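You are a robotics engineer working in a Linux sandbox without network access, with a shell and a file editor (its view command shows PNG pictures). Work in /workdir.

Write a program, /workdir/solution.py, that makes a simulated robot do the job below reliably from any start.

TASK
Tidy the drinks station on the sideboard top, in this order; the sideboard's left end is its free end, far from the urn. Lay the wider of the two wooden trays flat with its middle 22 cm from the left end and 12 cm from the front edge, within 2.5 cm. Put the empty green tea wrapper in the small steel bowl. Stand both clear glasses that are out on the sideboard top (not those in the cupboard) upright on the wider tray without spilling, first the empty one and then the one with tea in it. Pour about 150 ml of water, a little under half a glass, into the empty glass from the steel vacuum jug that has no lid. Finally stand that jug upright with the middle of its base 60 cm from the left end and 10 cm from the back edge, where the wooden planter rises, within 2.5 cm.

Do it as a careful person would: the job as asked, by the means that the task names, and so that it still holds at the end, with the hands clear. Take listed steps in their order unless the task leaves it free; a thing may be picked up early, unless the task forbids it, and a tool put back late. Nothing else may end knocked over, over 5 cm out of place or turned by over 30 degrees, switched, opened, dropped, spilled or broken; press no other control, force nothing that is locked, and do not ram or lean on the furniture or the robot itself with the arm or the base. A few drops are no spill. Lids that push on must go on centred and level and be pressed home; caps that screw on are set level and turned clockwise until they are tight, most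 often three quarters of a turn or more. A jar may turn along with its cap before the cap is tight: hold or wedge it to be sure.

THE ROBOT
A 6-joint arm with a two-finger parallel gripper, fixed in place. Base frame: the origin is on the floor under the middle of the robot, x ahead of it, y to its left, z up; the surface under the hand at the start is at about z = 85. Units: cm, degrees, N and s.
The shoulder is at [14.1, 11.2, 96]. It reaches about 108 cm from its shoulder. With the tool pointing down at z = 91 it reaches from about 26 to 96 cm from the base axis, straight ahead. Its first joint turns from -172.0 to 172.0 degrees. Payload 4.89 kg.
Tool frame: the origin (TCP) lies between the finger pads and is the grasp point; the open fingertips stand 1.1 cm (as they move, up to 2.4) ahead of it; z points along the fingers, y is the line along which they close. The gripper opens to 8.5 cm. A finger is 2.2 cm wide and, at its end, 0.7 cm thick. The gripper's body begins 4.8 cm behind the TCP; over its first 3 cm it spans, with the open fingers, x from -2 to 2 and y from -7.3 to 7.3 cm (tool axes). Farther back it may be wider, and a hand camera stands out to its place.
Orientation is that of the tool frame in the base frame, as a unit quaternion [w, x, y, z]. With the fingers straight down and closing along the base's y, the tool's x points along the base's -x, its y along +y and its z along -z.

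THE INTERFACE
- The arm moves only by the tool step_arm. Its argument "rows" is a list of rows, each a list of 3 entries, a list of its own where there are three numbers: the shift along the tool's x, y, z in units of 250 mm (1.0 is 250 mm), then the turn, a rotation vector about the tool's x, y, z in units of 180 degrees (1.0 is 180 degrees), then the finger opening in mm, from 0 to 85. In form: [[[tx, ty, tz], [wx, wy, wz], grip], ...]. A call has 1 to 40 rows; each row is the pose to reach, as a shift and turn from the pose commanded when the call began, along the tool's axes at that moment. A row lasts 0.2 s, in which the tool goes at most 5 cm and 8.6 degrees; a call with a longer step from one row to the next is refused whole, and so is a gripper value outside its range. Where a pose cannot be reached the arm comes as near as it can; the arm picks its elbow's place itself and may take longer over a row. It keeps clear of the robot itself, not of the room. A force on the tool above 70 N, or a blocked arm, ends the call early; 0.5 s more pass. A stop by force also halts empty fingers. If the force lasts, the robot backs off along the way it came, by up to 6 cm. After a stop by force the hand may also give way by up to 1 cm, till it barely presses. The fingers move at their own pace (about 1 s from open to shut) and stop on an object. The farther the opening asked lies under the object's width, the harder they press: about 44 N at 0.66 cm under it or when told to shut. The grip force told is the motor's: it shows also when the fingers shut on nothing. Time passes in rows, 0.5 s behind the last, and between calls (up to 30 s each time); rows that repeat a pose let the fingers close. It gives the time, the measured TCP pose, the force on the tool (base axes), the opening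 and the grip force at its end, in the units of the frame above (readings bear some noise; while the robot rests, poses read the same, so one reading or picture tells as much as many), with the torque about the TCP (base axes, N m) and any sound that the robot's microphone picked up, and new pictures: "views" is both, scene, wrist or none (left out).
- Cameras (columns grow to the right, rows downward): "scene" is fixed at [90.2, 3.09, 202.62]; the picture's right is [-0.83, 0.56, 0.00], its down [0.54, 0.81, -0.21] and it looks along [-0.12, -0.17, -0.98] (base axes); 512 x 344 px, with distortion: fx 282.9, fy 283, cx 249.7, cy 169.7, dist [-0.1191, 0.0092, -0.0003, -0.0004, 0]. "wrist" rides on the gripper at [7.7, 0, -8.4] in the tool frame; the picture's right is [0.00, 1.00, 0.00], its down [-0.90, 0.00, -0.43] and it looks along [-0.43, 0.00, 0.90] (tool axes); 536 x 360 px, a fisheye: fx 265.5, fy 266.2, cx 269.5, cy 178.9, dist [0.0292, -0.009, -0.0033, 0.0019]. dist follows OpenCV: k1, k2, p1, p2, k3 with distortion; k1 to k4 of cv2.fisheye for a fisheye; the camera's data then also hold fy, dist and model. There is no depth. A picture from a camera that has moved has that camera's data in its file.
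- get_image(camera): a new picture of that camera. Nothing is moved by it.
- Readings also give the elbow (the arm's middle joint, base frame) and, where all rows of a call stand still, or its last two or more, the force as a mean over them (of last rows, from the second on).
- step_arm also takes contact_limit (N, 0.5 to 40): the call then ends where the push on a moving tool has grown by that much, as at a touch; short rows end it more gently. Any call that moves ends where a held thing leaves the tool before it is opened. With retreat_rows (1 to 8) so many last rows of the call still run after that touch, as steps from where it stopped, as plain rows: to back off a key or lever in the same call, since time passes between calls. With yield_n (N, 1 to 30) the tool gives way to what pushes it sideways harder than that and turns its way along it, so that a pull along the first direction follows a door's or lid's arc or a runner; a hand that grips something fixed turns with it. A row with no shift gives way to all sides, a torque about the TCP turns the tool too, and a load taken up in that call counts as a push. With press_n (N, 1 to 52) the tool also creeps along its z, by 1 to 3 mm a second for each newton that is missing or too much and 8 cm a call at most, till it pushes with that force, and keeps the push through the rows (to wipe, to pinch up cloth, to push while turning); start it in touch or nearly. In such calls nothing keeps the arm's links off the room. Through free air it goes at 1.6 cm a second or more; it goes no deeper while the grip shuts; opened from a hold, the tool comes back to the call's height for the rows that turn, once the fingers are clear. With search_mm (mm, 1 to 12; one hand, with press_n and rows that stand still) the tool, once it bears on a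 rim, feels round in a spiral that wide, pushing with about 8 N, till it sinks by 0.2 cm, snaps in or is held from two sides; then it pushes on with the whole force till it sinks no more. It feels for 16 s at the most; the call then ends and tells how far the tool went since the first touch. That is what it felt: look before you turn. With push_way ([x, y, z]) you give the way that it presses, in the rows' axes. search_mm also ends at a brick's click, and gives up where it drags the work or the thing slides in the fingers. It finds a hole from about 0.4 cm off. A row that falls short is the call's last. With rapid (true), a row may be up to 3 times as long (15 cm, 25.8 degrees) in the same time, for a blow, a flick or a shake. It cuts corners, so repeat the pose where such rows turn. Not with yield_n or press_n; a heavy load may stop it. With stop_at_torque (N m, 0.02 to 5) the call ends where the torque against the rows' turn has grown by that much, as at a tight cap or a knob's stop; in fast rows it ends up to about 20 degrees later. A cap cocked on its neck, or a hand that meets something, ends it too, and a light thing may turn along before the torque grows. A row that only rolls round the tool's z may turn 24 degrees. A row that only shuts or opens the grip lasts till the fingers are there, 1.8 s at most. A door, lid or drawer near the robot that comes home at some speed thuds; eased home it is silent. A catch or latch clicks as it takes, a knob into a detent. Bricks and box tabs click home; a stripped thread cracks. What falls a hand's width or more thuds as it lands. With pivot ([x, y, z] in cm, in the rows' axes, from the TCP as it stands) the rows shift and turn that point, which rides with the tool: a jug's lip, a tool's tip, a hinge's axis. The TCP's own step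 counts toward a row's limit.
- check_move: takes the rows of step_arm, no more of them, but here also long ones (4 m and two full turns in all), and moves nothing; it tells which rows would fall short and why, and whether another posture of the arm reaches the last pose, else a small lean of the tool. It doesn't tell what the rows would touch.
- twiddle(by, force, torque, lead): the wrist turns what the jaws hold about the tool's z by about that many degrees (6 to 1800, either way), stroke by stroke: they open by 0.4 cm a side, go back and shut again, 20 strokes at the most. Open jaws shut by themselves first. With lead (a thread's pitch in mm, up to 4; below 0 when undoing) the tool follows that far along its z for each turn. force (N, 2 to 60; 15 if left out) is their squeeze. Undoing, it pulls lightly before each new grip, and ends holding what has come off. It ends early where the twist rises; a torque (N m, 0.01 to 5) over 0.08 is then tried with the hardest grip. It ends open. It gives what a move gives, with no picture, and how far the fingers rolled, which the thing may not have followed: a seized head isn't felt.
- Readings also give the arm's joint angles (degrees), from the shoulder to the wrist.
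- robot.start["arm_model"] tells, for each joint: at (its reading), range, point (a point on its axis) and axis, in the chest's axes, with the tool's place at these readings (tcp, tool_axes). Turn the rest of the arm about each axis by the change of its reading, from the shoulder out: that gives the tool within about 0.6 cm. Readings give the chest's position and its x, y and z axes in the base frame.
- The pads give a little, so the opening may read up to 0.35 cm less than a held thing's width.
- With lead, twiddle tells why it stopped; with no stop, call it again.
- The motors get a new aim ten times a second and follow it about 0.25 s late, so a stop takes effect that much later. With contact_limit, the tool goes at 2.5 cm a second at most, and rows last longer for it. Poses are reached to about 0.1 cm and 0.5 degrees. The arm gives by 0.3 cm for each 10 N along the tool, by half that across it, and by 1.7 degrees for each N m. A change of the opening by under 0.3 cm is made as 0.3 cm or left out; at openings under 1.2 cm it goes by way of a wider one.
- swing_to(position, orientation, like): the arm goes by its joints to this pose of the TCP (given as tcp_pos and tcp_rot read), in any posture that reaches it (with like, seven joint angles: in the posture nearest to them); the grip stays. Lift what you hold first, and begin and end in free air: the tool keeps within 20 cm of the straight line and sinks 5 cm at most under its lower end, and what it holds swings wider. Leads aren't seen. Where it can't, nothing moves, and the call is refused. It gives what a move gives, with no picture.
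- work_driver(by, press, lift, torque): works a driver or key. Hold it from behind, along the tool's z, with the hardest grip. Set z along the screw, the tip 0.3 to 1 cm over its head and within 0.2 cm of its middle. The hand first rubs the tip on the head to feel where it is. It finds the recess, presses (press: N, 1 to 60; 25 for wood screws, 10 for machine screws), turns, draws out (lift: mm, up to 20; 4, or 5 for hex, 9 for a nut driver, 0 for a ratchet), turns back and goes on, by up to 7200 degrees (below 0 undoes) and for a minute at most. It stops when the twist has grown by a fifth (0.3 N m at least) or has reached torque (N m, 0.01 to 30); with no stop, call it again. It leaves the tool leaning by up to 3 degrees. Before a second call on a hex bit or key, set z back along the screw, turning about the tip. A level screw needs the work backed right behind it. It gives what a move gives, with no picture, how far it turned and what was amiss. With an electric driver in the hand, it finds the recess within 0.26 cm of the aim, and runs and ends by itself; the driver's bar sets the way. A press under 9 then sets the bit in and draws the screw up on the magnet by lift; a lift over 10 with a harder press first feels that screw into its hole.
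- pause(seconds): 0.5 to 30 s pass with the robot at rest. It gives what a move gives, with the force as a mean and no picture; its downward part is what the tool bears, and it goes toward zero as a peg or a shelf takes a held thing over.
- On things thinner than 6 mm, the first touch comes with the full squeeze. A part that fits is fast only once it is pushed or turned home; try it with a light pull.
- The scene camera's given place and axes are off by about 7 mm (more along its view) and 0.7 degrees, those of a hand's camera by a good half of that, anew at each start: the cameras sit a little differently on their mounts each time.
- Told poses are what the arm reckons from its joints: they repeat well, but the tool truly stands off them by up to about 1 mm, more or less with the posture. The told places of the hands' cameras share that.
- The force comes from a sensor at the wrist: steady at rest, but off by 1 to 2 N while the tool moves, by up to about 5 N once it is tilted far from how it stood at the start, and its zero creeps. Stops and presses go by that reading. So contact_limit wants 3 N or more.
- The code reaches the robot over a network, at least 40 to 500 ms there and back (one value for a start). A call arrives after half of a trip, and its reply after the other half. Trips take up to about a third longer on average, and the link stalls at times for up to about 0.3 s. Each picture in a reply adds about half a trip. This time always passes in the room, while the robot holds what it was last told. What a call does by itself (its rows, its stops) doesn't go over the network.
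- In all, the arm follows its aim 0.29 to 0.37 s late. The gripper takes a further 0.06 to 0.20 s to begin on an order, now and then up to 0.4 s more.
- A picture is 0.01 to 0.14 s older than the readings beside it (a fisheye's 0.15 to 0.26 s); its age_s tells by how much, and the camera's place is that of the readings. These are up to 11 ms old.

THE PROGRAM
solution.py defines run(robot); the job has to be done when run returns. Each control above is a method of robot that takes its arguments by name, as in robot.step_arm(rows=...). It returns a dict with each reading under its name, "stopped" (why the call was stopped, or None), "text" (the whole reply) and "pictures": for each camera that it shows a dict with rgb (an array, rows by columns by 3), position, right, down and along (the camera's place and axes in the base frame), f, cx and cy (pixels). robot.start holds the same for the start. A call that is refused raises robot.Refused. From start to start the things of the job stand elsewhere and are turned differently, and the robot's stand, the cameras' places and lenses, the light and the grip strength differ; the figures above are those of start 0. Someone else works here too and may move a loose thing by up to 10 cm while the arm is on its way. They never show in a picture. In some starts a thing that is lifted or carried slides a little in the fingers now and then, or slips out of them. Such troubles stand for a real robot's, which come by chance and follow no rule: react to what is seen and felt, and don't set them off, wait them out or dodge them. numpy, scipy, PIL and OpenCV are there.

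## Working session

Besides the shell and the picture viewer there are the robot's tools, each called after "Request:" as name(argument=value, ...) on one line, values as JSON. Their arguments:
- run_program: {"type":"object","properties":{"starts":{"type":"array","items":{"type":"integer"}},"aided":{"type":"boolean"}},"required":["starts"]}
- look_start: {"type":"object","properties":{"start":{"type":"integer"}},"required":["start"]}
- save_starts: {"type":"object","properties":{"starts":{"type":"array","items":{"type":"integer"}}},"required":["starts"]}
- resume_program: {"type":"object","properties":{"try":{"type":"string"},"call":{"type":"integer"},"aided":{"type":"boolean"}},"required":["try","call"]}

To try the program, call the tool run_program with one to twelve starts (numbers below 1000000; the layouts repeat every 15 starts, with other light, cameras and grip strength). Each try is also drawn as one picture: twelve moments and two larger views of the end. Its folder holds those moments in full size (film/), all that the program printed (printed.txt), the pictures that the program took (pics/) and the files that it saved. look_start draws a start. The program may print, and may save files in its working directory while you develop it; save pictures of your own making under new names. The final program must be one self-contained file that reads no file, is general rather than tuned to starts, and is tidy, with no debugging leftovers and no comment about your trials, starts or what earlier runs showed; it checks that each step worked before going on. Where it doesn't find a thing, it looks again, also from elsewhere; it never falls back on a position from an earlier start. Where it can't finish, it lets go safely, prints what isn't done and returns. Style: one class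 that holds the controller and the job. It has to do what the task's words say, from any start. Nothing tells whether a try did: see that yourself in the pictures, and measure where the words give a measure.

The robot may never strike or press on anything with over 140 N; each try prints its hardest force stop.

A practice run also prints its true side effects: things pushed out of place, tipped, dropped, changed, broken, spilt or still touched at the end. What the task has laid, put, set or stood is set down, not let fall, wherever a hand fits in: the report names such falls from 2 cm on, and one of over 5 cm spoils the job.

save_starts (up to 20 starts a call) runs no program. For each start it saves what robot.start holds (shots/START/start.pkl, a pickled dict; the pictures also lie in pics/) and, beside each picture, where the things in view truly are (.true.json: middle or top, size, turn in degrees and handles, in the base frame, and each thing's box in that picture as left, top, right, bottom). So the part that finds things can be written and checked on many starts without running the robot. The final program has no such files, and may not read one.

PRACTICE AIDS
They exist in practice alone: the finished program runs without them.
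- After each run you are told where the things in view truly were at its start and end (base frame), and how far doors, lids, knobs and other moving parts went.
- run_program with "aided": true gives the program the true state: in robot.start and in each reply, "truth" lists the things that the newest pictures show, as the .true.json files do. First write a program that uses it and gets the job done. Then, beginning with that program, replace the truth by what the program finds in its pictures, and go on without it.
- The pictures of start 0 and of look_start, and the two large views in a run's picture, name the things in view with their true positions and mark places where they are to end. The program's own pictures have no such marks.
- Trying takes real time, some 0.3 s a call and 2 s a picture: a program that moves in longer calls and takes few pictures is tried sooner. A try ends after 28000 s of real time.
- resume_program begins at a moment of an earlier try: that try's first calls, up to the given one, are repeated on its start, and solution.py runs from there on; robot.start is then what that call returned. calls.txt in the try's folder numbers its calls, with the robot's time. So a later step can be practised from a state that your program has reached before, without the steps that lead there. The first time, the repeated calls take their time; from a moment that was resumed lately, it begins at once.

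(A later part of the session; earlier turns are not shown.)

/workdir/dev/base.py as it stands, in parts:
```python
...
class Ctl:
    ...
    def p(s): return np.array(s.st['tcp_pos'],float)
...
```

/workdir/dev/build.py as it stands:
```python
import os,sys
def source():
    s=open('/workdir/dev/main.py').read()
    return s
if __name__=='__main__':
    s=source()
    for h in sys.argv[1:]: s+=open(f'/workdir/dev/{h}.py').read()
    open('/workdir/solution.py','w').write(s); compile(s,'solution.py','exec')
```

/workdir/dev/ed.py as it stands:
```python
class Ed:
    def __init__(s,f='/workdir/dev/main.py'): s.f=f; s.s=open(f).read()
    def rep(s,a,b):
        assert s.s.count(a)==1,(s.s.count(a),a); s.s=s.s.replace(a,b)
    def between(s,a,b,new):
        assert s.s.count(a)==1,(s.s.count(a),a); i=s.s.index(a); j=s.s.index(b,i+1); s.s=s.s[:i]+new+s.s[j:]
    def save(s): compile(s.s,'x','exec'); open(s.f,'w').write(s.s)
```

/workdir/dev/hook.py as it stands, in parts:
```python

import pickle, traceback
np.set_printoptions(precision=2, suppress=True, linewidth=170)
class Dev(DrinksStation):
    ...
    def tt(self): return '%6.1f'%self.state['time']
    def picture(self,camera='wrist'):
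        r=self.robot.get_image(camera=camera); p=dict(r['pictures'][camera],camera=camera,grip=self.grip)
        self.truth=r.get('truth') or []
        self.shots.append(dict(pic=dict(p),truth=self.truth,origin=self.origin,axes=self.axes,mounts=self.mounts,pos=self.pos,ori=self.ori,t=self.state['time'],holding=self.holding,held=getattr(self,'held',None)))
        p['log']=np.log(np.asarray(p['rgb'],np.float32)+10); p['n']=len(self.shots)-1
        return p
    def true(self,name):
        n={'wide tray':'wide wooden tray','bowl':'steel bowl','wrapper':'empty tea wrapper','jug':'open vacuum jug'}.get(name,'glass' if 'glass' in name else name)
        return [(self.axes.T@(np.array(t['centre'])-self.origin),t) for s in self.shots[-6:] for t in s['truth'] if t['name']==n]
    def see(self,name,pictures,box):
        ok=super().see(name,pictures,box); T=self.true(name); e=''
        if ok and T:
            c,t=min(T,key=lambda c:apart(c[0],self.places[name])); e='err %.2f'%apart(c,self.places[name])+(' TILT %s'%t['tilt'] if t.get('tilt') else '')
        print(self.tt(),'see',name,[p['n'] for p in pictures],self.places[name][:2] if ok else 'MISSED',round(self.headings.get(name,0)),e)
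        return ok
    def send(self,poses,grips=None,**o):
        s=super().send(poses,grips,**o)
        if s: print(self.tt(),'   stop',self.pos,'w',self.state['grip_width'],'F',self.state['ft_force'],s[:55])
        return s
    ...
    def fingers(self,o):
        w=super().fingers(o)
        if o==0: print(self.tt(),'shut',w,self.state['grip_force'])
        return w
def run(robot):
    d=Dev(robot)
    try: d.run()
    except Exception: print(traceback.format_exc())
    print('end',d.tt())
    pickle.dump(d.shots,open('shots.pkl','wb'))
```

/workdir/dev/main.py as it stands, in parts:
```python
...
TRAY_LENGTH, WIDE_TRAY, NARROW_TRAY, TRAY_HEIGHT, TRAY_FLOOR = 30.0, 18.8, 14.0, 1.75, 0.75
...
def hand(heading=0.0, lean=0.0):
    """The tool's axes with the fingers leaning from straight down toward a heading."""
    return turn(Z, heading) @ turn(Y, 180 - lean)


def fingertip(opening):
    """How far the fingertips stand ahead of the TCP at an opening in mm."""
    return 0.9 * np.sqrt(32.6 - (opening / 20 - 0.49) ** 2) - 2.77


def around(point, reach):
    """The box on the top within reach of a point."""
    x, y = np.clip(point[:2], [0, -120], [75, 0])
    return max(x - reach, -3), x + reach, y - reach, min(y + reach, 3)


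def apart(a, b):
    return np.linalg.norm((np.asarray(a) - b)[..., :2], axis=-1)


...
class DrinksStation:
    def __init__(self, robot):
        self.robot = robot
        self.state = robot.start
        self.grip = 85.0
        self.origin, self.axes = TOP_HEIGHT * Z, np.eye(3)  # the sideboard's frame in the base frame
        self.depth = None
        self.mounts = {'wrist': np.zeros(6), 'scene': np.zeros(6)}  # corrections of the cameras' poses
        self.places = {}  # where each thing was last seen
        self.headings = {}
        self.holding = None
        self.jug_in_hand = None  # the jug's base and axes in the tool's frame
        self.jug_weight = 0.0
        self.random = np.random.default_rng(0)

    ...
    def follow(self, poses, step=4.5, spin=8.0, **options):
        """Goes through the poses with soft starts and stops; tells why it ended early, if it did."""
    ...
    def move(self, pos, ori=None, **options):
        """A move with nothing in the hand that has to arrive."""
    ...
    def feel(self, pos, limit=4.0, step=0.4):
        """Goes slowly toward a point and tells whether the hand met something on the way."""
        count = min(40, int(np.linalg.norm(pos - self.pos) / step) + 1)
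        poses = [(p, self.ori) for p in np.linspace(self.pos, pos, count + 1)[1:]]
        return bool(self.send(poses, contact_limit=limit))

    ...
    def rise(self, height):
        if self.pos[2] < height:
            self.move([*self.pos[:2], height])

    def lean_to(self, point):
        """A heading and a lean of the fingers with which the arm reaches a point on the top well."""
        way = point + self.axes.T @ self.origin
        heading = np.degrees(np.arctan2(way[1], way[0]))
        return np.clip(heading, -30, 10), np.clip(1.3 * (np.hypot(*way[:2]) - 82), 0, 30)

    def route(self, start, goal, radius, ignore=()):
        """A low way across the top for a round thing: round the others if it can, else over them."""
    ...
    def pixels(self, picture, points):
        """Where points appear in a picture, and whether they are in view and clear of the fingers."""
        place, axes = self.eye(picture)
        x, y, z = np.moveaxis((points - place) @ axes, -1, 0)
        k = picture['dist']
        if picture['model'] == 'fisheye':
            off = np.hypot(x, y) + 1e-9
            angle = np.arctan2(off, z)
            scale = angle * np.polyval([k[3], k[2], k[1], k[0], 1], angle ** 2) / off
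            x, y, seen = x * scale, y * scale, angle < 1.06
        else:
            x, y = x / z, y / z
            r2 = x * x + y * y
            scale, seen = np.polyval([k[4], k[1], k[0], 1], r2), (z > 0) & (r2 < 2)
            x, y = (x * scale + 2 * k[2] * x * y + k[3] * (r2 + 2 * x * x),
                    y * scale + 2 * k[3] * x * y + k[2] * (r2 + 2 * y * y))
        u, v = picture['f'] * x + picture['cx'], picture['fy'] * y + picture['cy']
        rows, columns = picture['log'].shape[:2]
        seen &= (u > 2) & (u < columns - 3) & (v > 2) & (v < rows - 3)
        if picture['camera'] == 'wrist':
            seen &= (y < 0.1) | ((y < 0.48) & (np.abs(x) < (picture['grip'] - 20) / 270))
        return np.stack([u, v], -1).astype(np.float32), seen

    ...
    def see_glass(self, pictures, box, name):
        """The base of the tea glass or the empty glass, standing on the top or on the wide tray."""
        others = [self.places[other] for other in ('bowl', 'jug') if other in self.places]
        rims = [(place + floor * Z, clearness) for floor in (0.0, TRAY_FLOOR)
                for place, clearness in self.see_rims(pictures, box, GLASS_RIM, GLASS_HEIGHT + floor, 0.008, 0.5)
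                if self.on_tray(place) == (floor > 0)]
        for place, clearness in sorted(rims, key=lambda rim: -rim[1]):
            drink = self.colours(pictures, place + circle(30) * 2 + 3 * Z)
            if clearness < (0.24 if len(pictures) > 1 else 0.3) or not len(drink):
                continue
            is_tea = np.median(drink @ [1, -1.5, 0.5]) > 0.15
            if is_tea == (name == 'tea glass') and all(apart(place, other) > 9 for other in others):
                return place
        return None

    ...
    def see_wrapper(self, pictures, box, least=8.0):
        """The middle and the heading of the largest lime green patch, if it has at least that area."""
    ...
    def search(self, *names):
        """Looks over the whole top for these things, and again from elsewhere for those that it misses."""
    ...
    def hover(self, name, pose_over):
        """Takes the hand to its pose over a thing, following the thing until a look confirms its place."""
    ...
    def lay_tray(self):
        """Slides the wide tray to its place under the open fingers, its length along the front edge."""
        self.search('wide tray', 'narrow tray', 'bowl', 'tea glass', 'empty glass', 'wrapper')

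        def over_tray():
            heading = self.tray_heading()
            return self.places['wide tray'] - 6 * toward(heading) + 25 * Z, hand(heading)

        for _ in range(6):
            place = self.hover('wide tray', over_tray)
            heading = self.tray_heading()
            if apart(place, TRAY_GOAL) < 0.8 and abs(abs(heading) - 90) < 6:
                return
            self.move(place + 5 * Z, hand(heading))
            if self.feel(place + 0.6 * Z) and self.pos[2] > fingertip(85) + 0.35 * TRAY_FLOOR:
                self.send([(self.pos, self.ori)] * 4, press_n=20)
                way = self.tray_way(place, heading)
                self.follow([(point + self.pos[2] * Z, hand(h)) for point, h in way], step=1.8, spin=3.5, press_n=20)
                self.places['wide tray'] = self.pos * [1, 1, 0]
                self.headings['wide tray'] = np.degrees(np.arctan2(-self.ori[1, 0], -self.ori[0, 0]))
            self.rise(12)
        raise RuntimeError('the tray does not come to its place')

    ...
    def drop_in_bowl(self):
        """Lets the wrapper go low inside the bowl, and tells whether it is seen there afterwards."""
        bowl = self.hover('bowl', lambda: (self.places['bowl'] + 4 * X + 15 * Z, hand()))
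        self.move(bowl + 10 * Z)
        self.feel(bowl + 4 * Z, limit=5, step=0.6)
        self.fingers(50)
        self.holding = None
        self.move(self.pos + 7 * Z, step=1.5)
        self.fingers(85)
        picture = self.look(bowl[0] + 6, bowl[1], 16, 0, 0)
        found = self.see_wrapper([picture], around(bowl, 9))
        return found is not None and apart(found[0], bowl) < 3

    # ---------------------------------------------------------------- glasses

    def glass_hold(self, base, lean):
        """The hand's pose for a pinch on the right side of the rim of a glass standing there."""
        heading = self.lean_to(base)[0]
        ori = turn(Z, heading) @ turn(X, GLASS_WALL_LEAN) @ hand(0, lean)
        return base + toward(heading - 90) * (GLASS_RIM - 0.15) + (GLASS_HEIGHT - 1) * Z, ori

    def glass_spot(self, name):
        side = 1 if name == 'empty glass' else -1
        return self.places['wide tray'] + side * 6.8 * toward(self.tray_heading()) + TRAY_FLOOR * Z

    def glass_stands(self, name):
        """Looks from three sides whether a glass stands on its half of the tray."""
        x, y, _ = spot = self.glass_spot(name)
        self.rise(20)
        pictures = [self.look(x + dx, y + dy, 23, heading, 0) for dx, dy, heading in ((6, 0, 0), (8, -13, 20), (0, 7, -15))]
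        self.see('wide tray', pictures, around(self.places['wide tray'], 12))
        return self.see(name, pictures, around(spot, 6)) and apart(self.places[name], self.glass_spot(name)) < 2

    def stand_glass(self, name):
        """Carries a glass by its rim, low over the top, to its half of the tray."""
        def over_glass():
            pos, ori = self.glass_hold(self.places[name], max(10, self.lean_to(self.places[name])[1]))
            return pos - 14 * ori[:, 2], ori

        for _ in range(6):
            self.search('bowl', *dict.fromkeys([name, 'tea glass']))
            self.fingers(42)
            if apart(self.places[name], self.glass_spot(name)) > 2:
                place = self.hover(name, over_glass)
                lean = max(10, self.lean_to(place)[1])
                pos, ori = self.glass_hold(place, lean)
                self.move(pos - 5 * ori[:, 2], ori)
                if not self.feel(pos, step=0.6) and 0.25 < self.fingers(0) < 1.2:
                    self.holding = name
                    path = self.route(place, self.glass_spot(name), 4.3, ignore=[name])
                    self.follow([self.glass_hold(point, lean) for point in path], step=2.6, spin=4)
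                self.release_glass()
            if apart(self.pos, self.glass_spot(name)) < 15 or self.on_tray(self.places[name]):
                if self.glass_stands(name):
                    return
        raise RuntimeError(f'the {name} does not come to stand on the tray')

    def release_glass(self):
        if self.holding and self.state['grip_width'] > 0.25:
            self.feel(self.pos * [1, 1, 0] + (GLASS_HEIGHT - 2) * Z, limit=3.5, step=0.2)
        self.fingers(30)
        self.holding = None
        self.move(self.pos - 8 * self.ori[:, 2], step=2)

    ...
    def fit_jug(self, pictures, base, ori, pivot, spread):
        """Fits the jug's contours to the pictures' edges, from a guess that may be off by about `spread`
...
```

```bash
cd /workdir; cat > tmp/p.py <<'E'
exec(open('dev/ed.py').read()); e=Ed()
e.rep('''            seen &= (y < 0.1) | ((y < 0.48) & (np.abs(x) < (picture['grip'] - 20) / 270))
''','''            beside = np.abs(x) - 0.07 - 0.0042 * picture['grip']
            seen &= y < np.select([beside < -0.16, beside < 0.14], [0.48, 0.08], 0.27)
''')
e.rep("clearness < (0.24 if len(pictures) > 1 else 0.3)","clearness < 0.36")
e.between('''    def stand_glass(''','''    def release_glass(''','''    def stand_glass(self, name):
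        """Carries a glass by its rim, low over the top, to its half of the tray."""
        doubted = None
        for _ in range(7):
            self.search('bowl', *dict.fromkeys([name, 'tea glass']))
            place, spot = self.places[name], self.glass_spot(name)
            if apart(place, spot) > 2:
                lean = max(10, self.lean_to(place)[1])
                pos, ori = self.glass_hold(place, lean)
                self.fingers(42)
                self.move(pos - 15 * ori[:, 2], ori)
                self.move(pos - 6.5 * ori[:, 2], ori)
                # One close picture can miss a clear glass, so a place that a second search confirms is trusted.
                seen = self.see_glass([self.picture()], around(place, 3), name)
                if (seen is None or apart(seen, place) > 1.2) and (doubted is None or apart(doubted, place) > 1):
                    doubted = place
                    continue
                if not self.feel(pos, step=0.6) and 0.25 < self.fingers(0) < 1.2:
                    self.holding = name
                    path = self.route(place, spot, 4.3, ignore=[name])
                    self.follow([self.glass_hold(point, lean) for point in path], step=2.6, spin=4)
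                self.release_glass()
                place = self.pos
            if apart(place, spot) < 10 and self.glass_stands(name):
                return
        raise RuntimeError(f'the {name} does not come to stand on the tray')

''')
e.between('''            if self.feel(place + 0.6 * Z) and self.pos[2] >''','''                self.send([(self.pos, self.ori)] * 4, press_n=20)''','''            on_floor = self.feel(place + 0.6 * Z) and abs(self.pos[2] - fingertip(85) - TRAY_FLOOR) < 0.4
            self.see('wide tray', [self.picture(), self.picture('scene')], around(place, 11))
            if on_floor and apart(self.places['wide tray'], place) < 2.5:
''')
e.between('''        bowl = self.hover('bowl', lambda''','''    # ---------------------------------------------------------------- glasses''','''        def over_bowl():
            return self.places['bowl'] + 5 * X + 15 * Z, hand()

        for _ in range(4):
            bowl = self.hover('bowl', over_bowl)
            self.move(bowl + 10 * Z)
            if not self.feel(bowl + 4.2 * Z, limit=5, step=0.6) or self.pos[2] < 5.5:
                break
            self.rise(14)
        self.fingers(50)
        self.holding = None
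        self.move(self.pos + 7 * Z, step=1.5)
        self.fingers(85)
        bowl = self.hover('bowl', over_bowl)
        found = self.see_wrapper([self.picture()], around(bowl, 9), least=6)
        return found is not None and apart(found[0], bowl) < 3.5

''')
e.save()
E
python tmp/p.py; python - <<'E'
s=open('/workdir/dev/hook.py').read()
s=s.replace("def run(robot):",'''    def fit_jug(self,pics,*a):
        t=time.process_time(); b,o,m=super().fit_jug(pics,*a); T=self.true('jug'); e=''
        if T:
            c,tr=T[-1]; h=self.axes.T@(np.array(tr['handles'][0])-self.origin) if 'handles' in tr else c*np.nan
            e='errC %s errH %s true tilt %s'%(b+o@[-2.23,0,14.9]-c,b+o@[-10.45,0,21]-h,tr['tilt'])
        print(self.tt(),'jug',[p['n'] for p in pics],b,'hd %.0f tilt %.1f m %.2f'%(np.degrees(np.arctan2(-o[0,1],o[1,1])),np.degrees(np.arccos(o[2,2])),m),e)
        return b,o,m
    def take_jug(self):
        super().take_jug(); print(self.tt(),'WEIGHT %.2f'%self.jug_weight,self.state['grip_width'])
    def find_back_edge(self):
        super().find_back_edge(); print('depth %.2f'%self.depth)
def run(robot):''').replace("import pickle, traceback","import pickle, traceback, time").replace("getattr(self,'held',None)","self.jug_in_hand")
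s=s.replace("        print(self.tt(),'see',name,[p['n'] for p in pictures],self.places[name][:2] if ok else 'MISSED',round(self.headings.get(name,0)),e)","        print(self.tt(),'see',name,pictures[0]['n'],len(pictures),self.places[name][:2] if ok else 'MISSED',round(self.headings.get(name,0)),e)")
# keep the console short: the log goes to a file
s=s.replace("def run(robot):\n    d=Dev(robot)","import builtins\ndef print(*a):\n    with open('log.txt','a') as f: builtins.print(*a,file=f)\n    if a and str(a[0]).startswith(('Stopped','The ','Trace')): builtins.print(*a)\ndef run(robot):\n    d=Dev(robot)")
open('/workdir/dev/hook.py','w').write(s)
E
python dev/build.py hook
```

```text
(no output)
```

Request:
run_program(starts=[11,5], aided=true)

```text
start 11: the program ran to its end; ended at 324 s after 182 calls; force stops 0; side effects: none; picture: runs/016_start11/film.png
truly, at the start (base frame, cm): wide wooden tray middle [89.7, -0.4, 85.9], turned -163.0 degrees; sideboard top top [68.9, -67.5, 85.0], turned -90.0 degrees; empty tea wrapper middle [43.7, -55.3, 86.1], its own corners [[40.7, -54.0, 86.1], [41.4, -59.1, 86.0], [48.3, -57.4, 86.0], [46.6, -50.9, 86.2]], 100% lying open; steel bowl middle [62.3, -44.4, 87.6], turned 123.0 degrees; glass middle [84.8, -47.4, 89.3], turned -90.0 degrees; glass middle [72.8, -28.1, 89.3], turned -123.0 degrees; open vacuum jug middle [97.0, 22.7, 99.9], turned 167.0 degrees; jug row's left end top [98.0, -29.5, 85.0], turned -90.0 degrees
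truly, at the end (base frame, cm): wide wooden tray middle [44.4, 9.1, 85.9], turned -92.0 degrees; sideboard top top [68.9, -67.5, 85.0], turned -90.0 degrees; empty tea wrapper middle [62.0, -44.0, 86.9], its own corners [[59.5, -43.3, 86.5], [58.9, -45.0, 85.4], [65.6, -46.2, 86.0], [64.4, -42.6, 85.4]], 44% lying open; steel bowl middle [62.3, -44.4, 87.6], turned 123.0 degrees; glass middle [45.6, 15.9, 90.1], turned -69.0 degrees; glass middle [44.4, 2.5, 90.1], turned -101.0 degrees; open vacuum jug middle [96.6, -26.5, 99.9], turned 77.0 degrees; tea jug lid middle [99.2, -44.3, 115.0], turned to -0.0 degrees (shut 0.0, open 78.0); water jug lid middle [99.2, -60.2, 115.0], turned to -0.0 degrees (shut 0.0, open 78.0); torn wrapper scrap middle [62.3, -44.5, 85.5], its own corners [[63.4, -43.8, 85.6], [61.5, -43.0, 85.4], [61.8, -44.3, 85.5], [62.3, -46.3, 85.5]], 100% lying open; vacuum tea jug middle [97.4, -42.9, 100.3], turned 143.0 degrees; vacuum water jug middle [97.6, -58.6, 100.3], turned 134.0 degrees; narrow wooden tray middle [44.0, -55.0, 85.9], turned -90.0 degrees
truly, parts that move: far left sideboard drawer slides from 0 (shut) to 320 (open) mm: 0 at the start, 0 to 0 on the way, 0 at the end; middle left sideboard drawer slides from 0 (shut) to 320 (open) mm: 0 at the start, 0 to 0 on the way, 0 at the end; tea jug lid turns from 0 (shut) to 78 (open) degrees: -0 at the start, -0 to -0 on the way, -0 at the end; water jug lid turns from 0 (shut) to 78 (open) degrees: -0 at the start, -0 to -0 on the way, -0 at the end
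The drinks station is tidy.

start 5: the program ran to its end; ended at 234 s after 126 calls; force stops 0; side effects: none; picture: runs/016_start5/film.png
truly, at the start (base frame, cm): wide wooden tray middle [88.5, 8.8, 85.9], turned -163.0 degrees; sideboard top top [73.9, -57.5, 85.0], turned -90.0 degrees; empty tea wrapper middle [48.7, -45.3, 86.1], its own corners [[45.6, -44.0, 86.1], [46.4, -49.1, 86.0], [53.3, -47.4, 86.0], [51.6, -40.9, 86.2]], 100% lying open; steel bowl middle [54.3, -5.5, 87.6], turned 85.0 degrees; glass middle [82.4, -45.0, 89.3], turned -127.0 degrees; glass middle [80.0, -19.0, 89.3], turned -90.0 degrees; open vacuum jug middle [102.0, 32.7, 99.9], turned 167.0 degrees; jug row's left end top [103.0, -19.5, 85.0], turned -90.0 degrees
truly, at the end (base frame, cm): wide wooden tray middle [49.4, 19.0, 85.9], turned -92.0 degrees; sideboard top top [73.9, -57.5, 85.0], turned -90.0 degrees; empty tea wrapper middle [54.4, -5.7, 86.6], its own corners [[53.2, -4.7, 87.5], [51.6, -7.1, 86.0], [55.9, -8.3, 85.4], [56.9, -3.9, 85.5]], 40% lying open; steel bowl middle [54.3, -5.5, 87.6], turned 85.0 degrees; glass middle [50.5, 25.5, 90.1], turned -105.0 degrees; glass middle [49.4, 12.3, 90.1], turned -68.0 degrees; open vacuum jug middle [102.0, 32.7, 99.9], turned 167.0 degrees; jug row's left end top [103.0, -19.5, 85.0], turned -90.0 degrees; water jug lid middle [104.2, -50.2, 115.0], turned to -0.0 degrees (shut 0.0, open 78.0); tea jug lid middle [104.2, -34.3, 115.0], turned to -0.0 degrees (shut 0.0, open 78.0); vacuum water jug middle [102.6, -48.6, 100.3], turned 134.0 degrees; purple dust cover middle [102.8, -75.5, 102.6]; sugar bowl lid middle [69.5, -81.5, 92.6], turned -90.0 degrees; vacuum tea jug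 middle [102.4, -32.9, 100.3], turned 143.0 degrees; sugar bowl middle [69.5, -81.5, 88.2], turned -90.0 degrees; narrow wooden tray middle [49.0, -45.0, 85.9], turned -90.0 degrees
truly, parts that move: far left sideboard drawer slides from 0 (shut) to 320 (open) mm: 0 at the start, 0 to 0 on the way, 0 at the end; middle left sideboard drawer slides from 0 (shut) to 320 (open) mm: 0 at the start, 0 to 0 on the way, 0 at the end; tea jug lid turns from 0 (shut) to 78 (open) degrees: -0 at the start, -0 to -0 on the way, -0 at the end; water jug lid turns from 0 (shut) to 78 (open) degrees: -0 at the start, -0 to -0 on the way, -0 at the end
Stopped: the hand did not get through (the pose is out of reach). Not done: pouring the water; standing the jug in its place
```

```bash
cd /workdir; for s in 11 5; do grep -v "see.*err 0\.[0-4]" runs/016_start$s/log.txt | grep -v narrow | cut -c1-170; done
```

```text
calib True {'wrist': array([-0.02,  0.41,  0.86, -0.15,  0.15,  0.2 ]), 'scene': array([-0.96, -0.32,  1.11, -0.23,  0.09,  0.62])}
origin [31.7  31.08 85.  ] slant -0.03 [0.2  0.08]
  36.4 see wrapper 6 5 [ 12.62 -86.39] 14 err 0.57
  49.0    stop [ 58.09 -31.33   1.88] w 8.5 F [-0.5, 0.8, 1.0] stopped in row 11: the force on the tool changed by as 
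  57.1    stop [ 34.79 -26.7    1.96] w 8.57 F [-0.8, -0.4, 2.3] stopped in row 3: the held thing left the tool; the com
  65.7    stop [ 35.58 -27.07   1.9 ] w 8.5 F [-0.1, 0.3, 1.0] stopped in row 11: the force on the tool changed by as 
  73.8    stop [ 12.15 -22.08   7.85] w 8.5 F [-0.4, 0.9, 0.1] stopped in row 3: the held thing left the tool; the com
  90.3    stop [ 12.52 -86.26   1.91] w 8.5 F [-0.4, 1.0, 0.5] stopped in row 13: the force on the tool changed by as 
 143.4 shut 0.63 37.1
 158.8    stop [ 13.65 -19.48   8.41] w 0.59 F [0.4, 0.1, -3.5] stopped in row 14: the force on the tool changed by as 
 197.6 shut 0.53 35.5
 206.8    stop [ 12.82 -33.16   8.43] w 0.53 F [0.1, 0.0, -3.7] stopped in row 14: the force on the tool changed by as 
depth 74.88
 241.2 jug [45, 46, 47] [67.78 -8.98 -0.  ] hd -14 tilt 0.0 m 1.15 errC [ 0.31 -0.12 -0.  ] errH [ 0.32 -0.08 -0.  ] true tilt 0
 249.4 jug [48, 49] [67.62 -9.07 -0.  ] hd -15 tilt 0.0 m 1.25 errC [ 0.16 -0.15 -0.  ] errH [ 0.22  0.08 -0.  ] true tilt 0
 253.8 jug [50, 51] [67.65 -8.95 -0.  ] hd -14 tilt 0.0 m 1.21 errC [ 0.18 -0.08 -0.  ] errH [ 0.2   0.01 -0.  ] true tilt 0
 262.2 shut 1.5 36.5
 265.2 jug [52, 53] [66.57 -7.24  1.28] hd -13 tilt 5.1 m 1.18 errC [ 0.44  0.56 -0.02] errH [ 0.29  0.05 -0.16] true tilt 5
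 265.2 WEIGHT 11.38 1.65
 272.0 jug [54, 55] [31.77 -9.71  0.93] hd -93 tilt 6.2 m 1.25 errC [ 0.67 -0.41 -0.31] errH [ 0.27 -0.36 -0.18] true tilt 5
 277.7 jug [56, 57] [15.4  17.16 -2.03] hd -94 tilt 47.8 m 1.31 errC [-0.   -0.   -0.27] errH [-0.03 -0.52 -0.18] true tilt 45
 284.4 jug [58, 59] [33.38 -9.45  1.17] hd -89 tilt 4.0 m 1.30 errC [ 0.48 -0.39 -0.24] errH [-0.01 -0.42 -0.09] true tilt 3
 292.6 jug [60, 61] [ 60.08 -49.5    1.55] hd -89 tilt 4.9 m 1.33 errC [ 0.39 -0.31  0.37] errH [-0.13 -0.3   0.4 ] true tilt 5
 297.2 jug [62, 63] [ 64.5  -59.98   1.66] hd -89 tilt 0.6 m 1.37 errC [ 0.19 -0.19  0.66] errH [-0.24 -0.17  0.65] true tilt 0
 302.2    stop [ 65.8  -49.37  18.98] w 1.75 F [-0.8, 3.1, -9.6] stopped in row 6: the force on the tool changed by as m
 322.3 jug [64, 65, 66] [ 64.41 -59.84  -0.  ] hd -105 tilt 0.0 m 1.18 errC [ 0.04 -0.14 -0.  ] errH [ 0.2  -0.19 -0.  ] true tilt 0
The drinks station is tidy.
end  324.2
calib True {'wrist': array([ 0.07,  0.19,  0.36,  0.04, -0.26, -0.08]), 'scene': array([-2.5 ,  0.8 ,  1.29,  0.42,  0.29, -0.25])}
origin [36.77 40.99 85.  ] slant -0.13 [ 0.27 -0.01]
  36.5 see wrapper 6 5 [ 12.64 -86.22] 15 err 0.51
  49.4    stop [ 51.9  -32.2    1.91] w 8.53 F [0.4, -0.3, 1.5] stopped in row 11: the force on the tool changed by as 
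  60.6    stop [ 12.18 -21.99   6.9 ] w 8.53 F [-0.2, -0.4, 0.5] stopped in row 3: the held thing left the tool; the com
  78.3    stop [ 12.58 -86.21   1.92] w 8.53 F [0.6, -0.1, 1.3] stopped in row 13: the force on the tool changed by as 
 131.7 shut 0.53 31.1
 147.4    stop [ 13.67 -19.64   8.48] w 0.48 F [0.8, -0.3, -2.7] stopped in row 14: the force on the tool changed by as 
 186.8 shut 0.57 31.7
 196.5    stop [ 13.47 -33.02   8.42] w 0.57 F [0.4, -0.7, -2.8] stopped in row 15: the force on the tool changed by as 
depth 74.87
Stopped: the hand did not get through (the pose is out of reach). Not done: pouring the water; standing the jug in its place
end  234.2
```

```bash
cd /workdir && wc -l dev/main.py dev/hook.py && sed -n 1,330p dev/main.py
```

```text
  958 dev/main.py
   56 dev/hook.py
 1014 total
"""Tidies the drinks station: tray, tea wrapper, two glasses, a pour and the jug.

Lengths are in cm, angles in degrees, forces in N. Everything is planned in the sideboard's frame:
its origin is the front left corner of the top, x runs to the back, y to the left, z up.
"""
import cv2
import numpy as np
from scipy import ndimage, optimize, sparse
from scipy.sparse import csgraph
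from scipy.spatial.transform import Rotation, Slerp

X, Y, Z = np.eye(3)
TOP_HEIGHT = 85.0
WHOLE_TOP = (3, 68, -112, -2)  # the part of the top that is searched: x from, to, y from, to

TRAY_GOAL = np.array([12.0, -22.0, 0.0])
JUG_FROM_LEFT, JUG_FROM_BACK = 60.0, 10.0
POUR_ML = 150.0

# The shapes of the things.
TRAY_LENGTH, WIDE_TRAY, NARROW_TRAY, TRAY_HEIGHT, TRAY_FLOOR = 30.0, 18.8, 14.0, 1.75, 0.75
BOWL_RIM, BOWL_HEIGHT = 4.9, 5.2
GLASS_RIM, GLASS_HEIGHT, GLASS_WALL_LEAN = 4.53, 8.6, 7.0
# The jug, from the middle of its base, with x toward the spout: a steel body under a black collar.
JUG_LEVELS = np.array([0.0, 2.0, 5.0, 12.0, 16.0, 20.0, 23.7, 27.0, 29.8])
JUG_RADII = np.array([6.5, 6.8, 6.9, 6.7, 6.35, 5.85, 5.3, 4.9, 4.85])
JUG_COLLAR, JUG_HEIGHT = 23.7, 29.8
JUG_LIP = np.array([6.0, 0.0, 29.6])
JUG_HANDLE = np.array([[-x, 0, z] for x, z in (
    (9.7, 13.7), (9.92, 14.4), (10.1, 15.1), (10.3, 16), (10.47, 17), (10.6, 18), (10.73, 20), (10.73, 22),
    (10.5, 24), (10.15, 25.1), (9.6, 26), (8.8, 26.8), (7.8, 27.2))])
JUG_GRASP = JUG_HANDLE[5]
POUR_HEADING = -95.0
ML_PER_NEWTON = 102.0

# Rounds of places (x, y, z, heading, lean) from which the hand camera covers the top.
LOOKOUTS = (
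    ((14, -30, 30, 0, 0), (14, -72, 30, 0, 0), (39, -35, 28, 0, 8), (37, -60, 25, 0, 10), (37, -82, 25, -20, 10)),
    ((10, -50, 26, 15, 0), (22, -88, 26, -20, 5), (26, -20, 28, 25, 5), (30, -72, 22, -10, 15),
     (44, -50, 24, -20, 15), (40, -92, 24, -30, 20)),
    ((20, -40, 36, -25, -5), (20, -65, 22, 10, 0), (30, -95, 22, -35, 20), (44, -72, 22, 5, 20),
     (44, -25, 24, 20, 10)),
)


def turn(axis, degrees):
    return Rotation.from_rotvec(np.asarray(axis) * degrees, degrees=True).as_matrix()


def toward(heading):
    return turn(Z, heading) @ X


def hand(heading=0.0, lean=0.0):
    """The tool's axes with the fingers leaning from straight down toward a heading."""
    return turn(Z, heading) @ turn(Y, 180 - lean)


def fingertip(opening):
    """How far the fingertips stand ahead of the TCP at an opening in mm."""
    return 0.9 * np.sqrt(32.6 - (opening / 20 - 0.49) ** 2) - 2.77


def around(point, reach):
    """The box on the top within reach of a point."""
    x, y = np.clip(point[:2], [0, -120], [75, 0])
    return max(x - reach, -3), x + reach, y - reach, min(y + reach, 3)


def apart(a, b):
    return np.linalg.norm((np.asarray(a) - b)[..., :2], axis=-1)


def circle(count):
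    angles = np.linspace(0, 2 * np.pi, count, endpoint=False)
    return np.column_stack([np.cos(angles), np.sin(angles), np.zeros(count)])


def tray_outline(width, heading):
    """Points on a tray's rim, from its middle, and the outward directions there."""
    half = np.array([TRAY_LENGTH / 2, width / 2, 1.0])
    points = circle(120) / np.cbrt((np.abs(circle(120) / half) ** 3).sum(1))[:, None]
    outward = points * np.abs(points) / half ** 3
    outward /= np.linalg.norm(outward, axis=1, keepdims=True)
    return points @ turn(Z, heading).T, outward @ turn(Z, heading).T


def jug_outline(eye):
    """The jug's contours as seen from a point in its frame: points, outward directions, and which are black."""
    bearing, distance = np.arctan2(eye[1], eye[0]), np.hypot(*eye[:2])
    levels = np.arange(1.0, 29.5)
    radii = np.interp(levels, JUG_LEVELS, JUG_RADII)
    flare = np.gradient(radii)
    grazing = (radii + flare * (eye[2] - levels)) / distance
    parts = []
    for side in (-1, 1):
        angles = bearing + side * np.arccos(np.clip(grazing, -1, 1))
        radial = np.column_stack([np.cos(angles), np.sin(angles), 0 * angles])
        points = radial * radii[:, None] + np.outer(levels, Z)
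        keep = np.abs(grazing) < 0.9
        parts.append((points[keep], (radial - np.outer(flare, Z))[keep], levels[keep] > JUG_COLLAR))

    radial = circle(36)
    for level, end in ((0.0, -1), (JUG_COLLAR, -1), (JUG_HEIGHT, 1)):
        points = radial * np.interp(level, JUG_LEVELS, JUG_RADII) + level * Z
        rays = (eye - points) / np.linalg.norm(eye - points, axis=1, keepdims=True)
        facing = (rays * (radial + 0.1 * Z)).sum(1)
        keep = facing > 0.1 if level == JUG_COLLAR else (facing > 0) != (end * rays[:, 2] > 0)
        if level == JUG_HEIGHT:
            keep &= radial[:, 0] < 0.8
        outward = np.cross(np.cross(Z, radial), rays)
        outward *= np.sign((outward * (end * Z + radial * (level != JUG_COLLAR))).sum(1))[:, None]
        parts.append((points[keep], outward[keep], np.full(keep.sum(), level > 0)))

    across = np.cross(np.gradient(JUG_HANDLE, axis=0), JUG_HANDLE - eye)
    across /= np.linalg.norm(across, axis=1, keepdims=True)
    half = np.linalg.norm(across * [0.66, 1.2, 0.66], axis=1, keepdims=True)
    parts += [(JUG_HANDLE + side * across * half, side * across, np.ones(len(half), bool)) for side in (-1, 1)]
    points, outward, black = (np.concatenate(column) for column in zip(*parts))
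    return points, outward / np.linalg.norm(outward, axis=1, keepdims=True), black


class DrinksStation:
    def __init__(self, robot):
        self.robot = robot
        self.state = robot.start
        self.grip = 85.0
        self.origin, self.axes = TOP_HEIGHT * Z, np.eye(3)  # the sideboard's frame in the base frame
        self.depth = None
        self.mounts = {'wrist': np.zeros(6), 'scene': np.zeros(6)}  # corrections of the cameras' poses
        self.places = {}  # where each thing was last seen
        self.headings = {}
        self.holding = None
        self.jug_in_hand = None  # the jug's base and axes in the tool's frame
        self.jug_weight = 0.0
        self.random = np.random.default_rng(0)

    def run(self):
        steps = [
            ('finding the sideboard', self.find_sideboard),
            ('laying the wide tray', self.lay_tray),
            ('putting the wrapper in the bowl', self.put_wrapper_away),
            ('standing the empty glass on the tray', lambda: self.stand_glass('empty glass')),
            ('standing the tea glass on the tray', lambda: self.stand_glass('tea glass')),
            ('pouring the water', self.pour_water),
            ('standing the jug in its place', self.stand_jug),
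        ]
        for done, (_, step) in enumerate(steps):
            try:
                step()
            except (RuntimeError, self.robot.Refused) as trouble:
                print(f'Stopped: {trouble}. Not done:', '; '.join(name for name, _ in steps[done:]))
                break
        else:
            print('The drinks station is tidy.')
        try:
            self.let_go()
        except (RuntimeError, self.robot.Refused) as trouble:
            print(f'The hand may not be clear: {trouble}.')

    # ---------------------------------------------------------------- moving

    @property
    def pos(self):
        return self.axes.T @ (np.array(self.state['tcp_pos']) - self.origin)

    @property
    def ori(self):
        return self.axes.T @ Rotation.from_quat(np.roll(self.state['tcp_rot'], -1)).as_matrix()

    def send(self, poses, grips=None, **options):
        """Runs one row for each pose and tells why the call was stopped, if it was."""
        pos, ori = self.pos, self.ori
        grips = [self.grip] * len(poses) if grips is None else grips
        rows = [[(ori.T @ (p - pos) / 25).tolist(),
                 (Rotation.from_matrix(ori.T @ r).as_rotvec() / np.pi).tolist(), float(grip)]
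                for (p, r), grip in zip(poses, grips)]
        self.state = self.robot.step_arm(rows=rows, views='none', **options)
        self.grip = grips[-1]
        return self.state['stopped']

    def follow(self, poses, step=4.5, spin=8.0, **options):
        """Goes through the poses with soft starts and stops; tells why it ended early, if it did."""
        poses = [(self.pos, self.ori)] + list(poses)
        points = np.array([p for p, _ in poses])
        turns = Rotation.from_matrix(np.array([r for _, r in poses]))
        rows = np.maximum(np.linalg.norm(np.diff(points, axis=0), axis=1) / step,
                          np.degrees((turns[:-1].inv() * turns[1:]).magnitude()) / spin)
        knots = np.r_[0, np.cumsum(rows + 1e-6)]
        ends = np.linspace(0, knots[-1], int(knots[-1] // 25) + 2)
        for begin, end in zip(ends, ends[1:]):
            share = np.linspace(0, 1, int(1.5 * (end - begin)) + 2)[1:]
            at = np.minimum(begin + (end - begin) * share ** 2 * (3 - 2 * share), knots[-1])
            path = np.column_stack([np.interp(at, knots, column) for column in points.T])
            stopped = self.send(list(zip(path, Slerp(knots, turns)(at).as_matrix())), **options)
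            if stopped:
                return stopped
            if 'press_n' not in options and np.linalg.norm(self.pos - path[-1]) > 2:
                return 'the pose is out of reach'
        return None

    def move(self, pos, ori=None, **options):
        """A move with nothing in the hand that has to arrive."""
        pose = np.array(pos, float), self.ori if ori is None else ori
        for _ in range(3):
            stopped = self.follow([pose], **options)
            if not stopped:
                return
            if 'left the tool' not in stopped:
                break
        raise RuntimeError(f'the hand did not get through ({stopped})')

    def feel(self, pos, limit=4.0, step=0.4):
        """Goes slowly toward a point and tells whether the hand met something on the way."""
        count = min(40, int(np.linalg.norm(pos - self.pos) / step) + 1)
        poses = [(p, self.ori) for p in np.linspace(self.pos, pos, count + 1)[1:]]
        return bool(self.send(poses, contact_limit=limit))

    def fingers(self, opening):
        """Opens or shuts the fingers and gives the width at which they came to rest."""
        for _ in range(2):
            if not self.send([(self.pos, self.ori)] * 3, [opening] * 3):
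                break
        return self.state['grip_width']

    def rise(self, height):
        if self.pos[2] < height:
            self.move([*self.pos[:2], height])

    def lean_to(self, point):
        """A heading and a lean of the fingers with which the arm reaches a point on the top well."""
        way = point + self.axes.T @ self.origin
        heading = np.degrees(np.arctan2(way[1], way[0]))
        return np.clip(heading, -30, 10), np.clip(1.3 * (np.hypot(*way[:2]) - 82), 0, 30)

    def route(self, start, goal, radius, ignore=()):
        """A low way across the top for a round thing: round the others if it can, else over them."""
        cells = np.stack(np.meshgrid(np.arange(0.0, 72), np.arange(-115.0, 1), [0.0], indexing='ij'), -1)[:, :, 0]
        depth, along = cells[..., 0], cells[..., 1]
        # Tall things stand along the back on the right, and the top has edges to fall from.
        cost = 1 + sum(np.maximum(0, over) ** 2 for over in (9 - depth, along + 9, np.minimum(depth - 51, -50 - along)))
        height = np.full(depth.shape, 1.3)
        for name, place in self.places.items():
            if name in ignore or name == 'wrapper':
                continue
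            if name in self.headings and 'tray' in name:
                outline = place + tray_outline(WIDE_TRAY if name == 'wide tray' else NARROW_TRAY, self.headings[name])[0]
                free = np.ones(depth.shape, np.uint8)
                cv2.fillPoly(free, [np.rint(outline[:, 1::-1] - cells[0, 0, 1::-1]).astype(np.int32)], 0)
                gap, top = ndimage.distance_transform_edt(free) - radius, TRAY_HEIGHT
            else:
                size, top = {'bowl': (5.0, BOWL_HEIGHT), 'jug': (12.0, 30.0)}.get(name, (4.7, GLASS_HEIGHT))
                gap = apart(cells, place) - size - radius
            cost = cost + 0.05 * top ** 2 * np.clip(4 - gap, 0, 4) ** 2
            height = np.where(gap < 0.8, np.maximum(height, min(top, GLASS_HEIGHT) + 1.3), height)

        index = np.arange(depth.size).reshape(depth.shape)
        links = [(index[:-1], index[1:], 1.0), (index[:, :-1], index[:, 1:], 1.0),
                 (index[:-1, :-1], index[1:, 1:], 1.41), (index[:-1, 1:], index[1:, :-1], 1.41)]
        graph = sum(sparse.coo_matrix((length * (cost.flat[a] + cost.flat[b]).ravel(), (a.ravel(), b.ravel())),
                                      shape=(depth.size,) * 2) for a, b, length in links)
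        first, last = (apart(cells, point).argmin() for point in (start, goal))
        onward = csgraph.dijkstra(graph, directed=False, indices=last, return_predecessors=True)[1]
        way = [first]
        while way[-1] != last:
            way.append(onward[way[-1]])
        path = np.vstack([[start] * 6, cells.reshape(-1, 3)[way], [goal] * 6])
        path = ndimage.uniform_filter1d(path, 7, axis=0, mode='nearest')
        lifts = ndimage.maximum_filter1d(np.pad(height.flat[way], 6, mode='edge'), 9)
        path[:, 2] = ndimage.uniform_filter1d(lifts, 7, mode='nearest')
        return path

    # ---------------------------------------------------------------- seeing

    def picture(self, camera='wrist'):
        picture = dict(self.robot.get_image(camera=camera)['pictures'][camera], camera=camera, grip=self.grip)
        picture['log'] = np.log(np.asarray(picture['rgb'], np.float32) + 10)
        return picture

    def look(self, x, y, z, heading, lean):
        self.move([x, y, z], hand(heading, lean))
        return self.picture()

    def eye(self, picture, mount=None):
        """The place and the axes (right, down, along) of the camera that took a picture."""
        mount = self.mounts[picture['camera']] if mount is None else mount
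        axes = self.axes.T @ np.column_stack([picture['right'], picture['down'], picture['along']])
        place = self.axes.T @ (np.array(picture['position']) - self.origin)
        return place + axes @ mount[:3], axes @ turn(mount[3:], 1)

    def pixels(self, picture, points):
        """Where points appear in a picture, and whether they are in view and clear of the fingers."""
        place, axes = self.eye(picture)
        x, y, z = np.moveaxis((points - place) @ axes, -1, 0)
        k = picture['dist']
        if picture['model'] == 'fisheye':
            off = np.hypot(x, y) + 1e-9
            angle = np.arctan2(off, z)
            scale = angle * np.polyval([k[3], k[2], k[1], k[0], 1], angle ** 2) / off
            x, y, seen = x * scale, y * scale, angle < 1.06
        else:
            x, y = x / z, y / z
            r2 = x * x + y * y
            scale, seen = np.polyval([k[4], k[1], k[0], 1], r2), (z > 0) & (r2 < 2)
            x, y = (x * scale + 2 * k[2] * x * y + k[3] * (r2 + 2 * x * x),
                    y * scale + 2 * k[3] * x * y + k[2] * (r2 + 2 * y * y))
        u, v = picture['f'] * x + picture['cx'], picture['fy'] * y + picture['cy']
        rows, columns = picture['log'].shape[:2]
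        seen &= (u > 2) & (u < columns - 3) & (v > 2) & (v < rows - 3)
        if picture['camera'] == 'wrist':
            beside = np.abs(x) - 0.07 - 0.0042 * picture['grip']
            seen &= y < np.select([beside < -0.16, beside < 0.14], [0.48, 0.08], 0.27)
        return np.stack([u, v], -1).astype(np.float32), seen

    def from_above(self, picture, box, height, scale):
        """A picture's log colours on a level plane, with `scale` cells per cm; also what is seen, and the cells."""
        x, y = np.meshgrid(np.arange(box[0], box[1], 1 / scale), np.arange(box[2], box[3], 1 / scale), indexing='ij')
        cells = np.stack([x, y, np.full(x.shape, height)], -1)
        uv, seen = self.pixels(picture, cells)
        return cv2.remap(picture['log'], uv, None, cv2.INTER_LINEAR, borderMode=cv2.BORDER_REPLICATE), seen, cells

    def colours(self, pictures, points):
        """The log colours of the points that the pictures show."""
        found = []
        for picture in pictures:
            uv, seen = self.pixels(picture, points)
            found.append(cv2.remap(picture['log'], uv[None], None, cv2.INTER_LINEAR)[0][seen])
        return np.vstack(found)

    def calibrate(self, pictures, box):
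```

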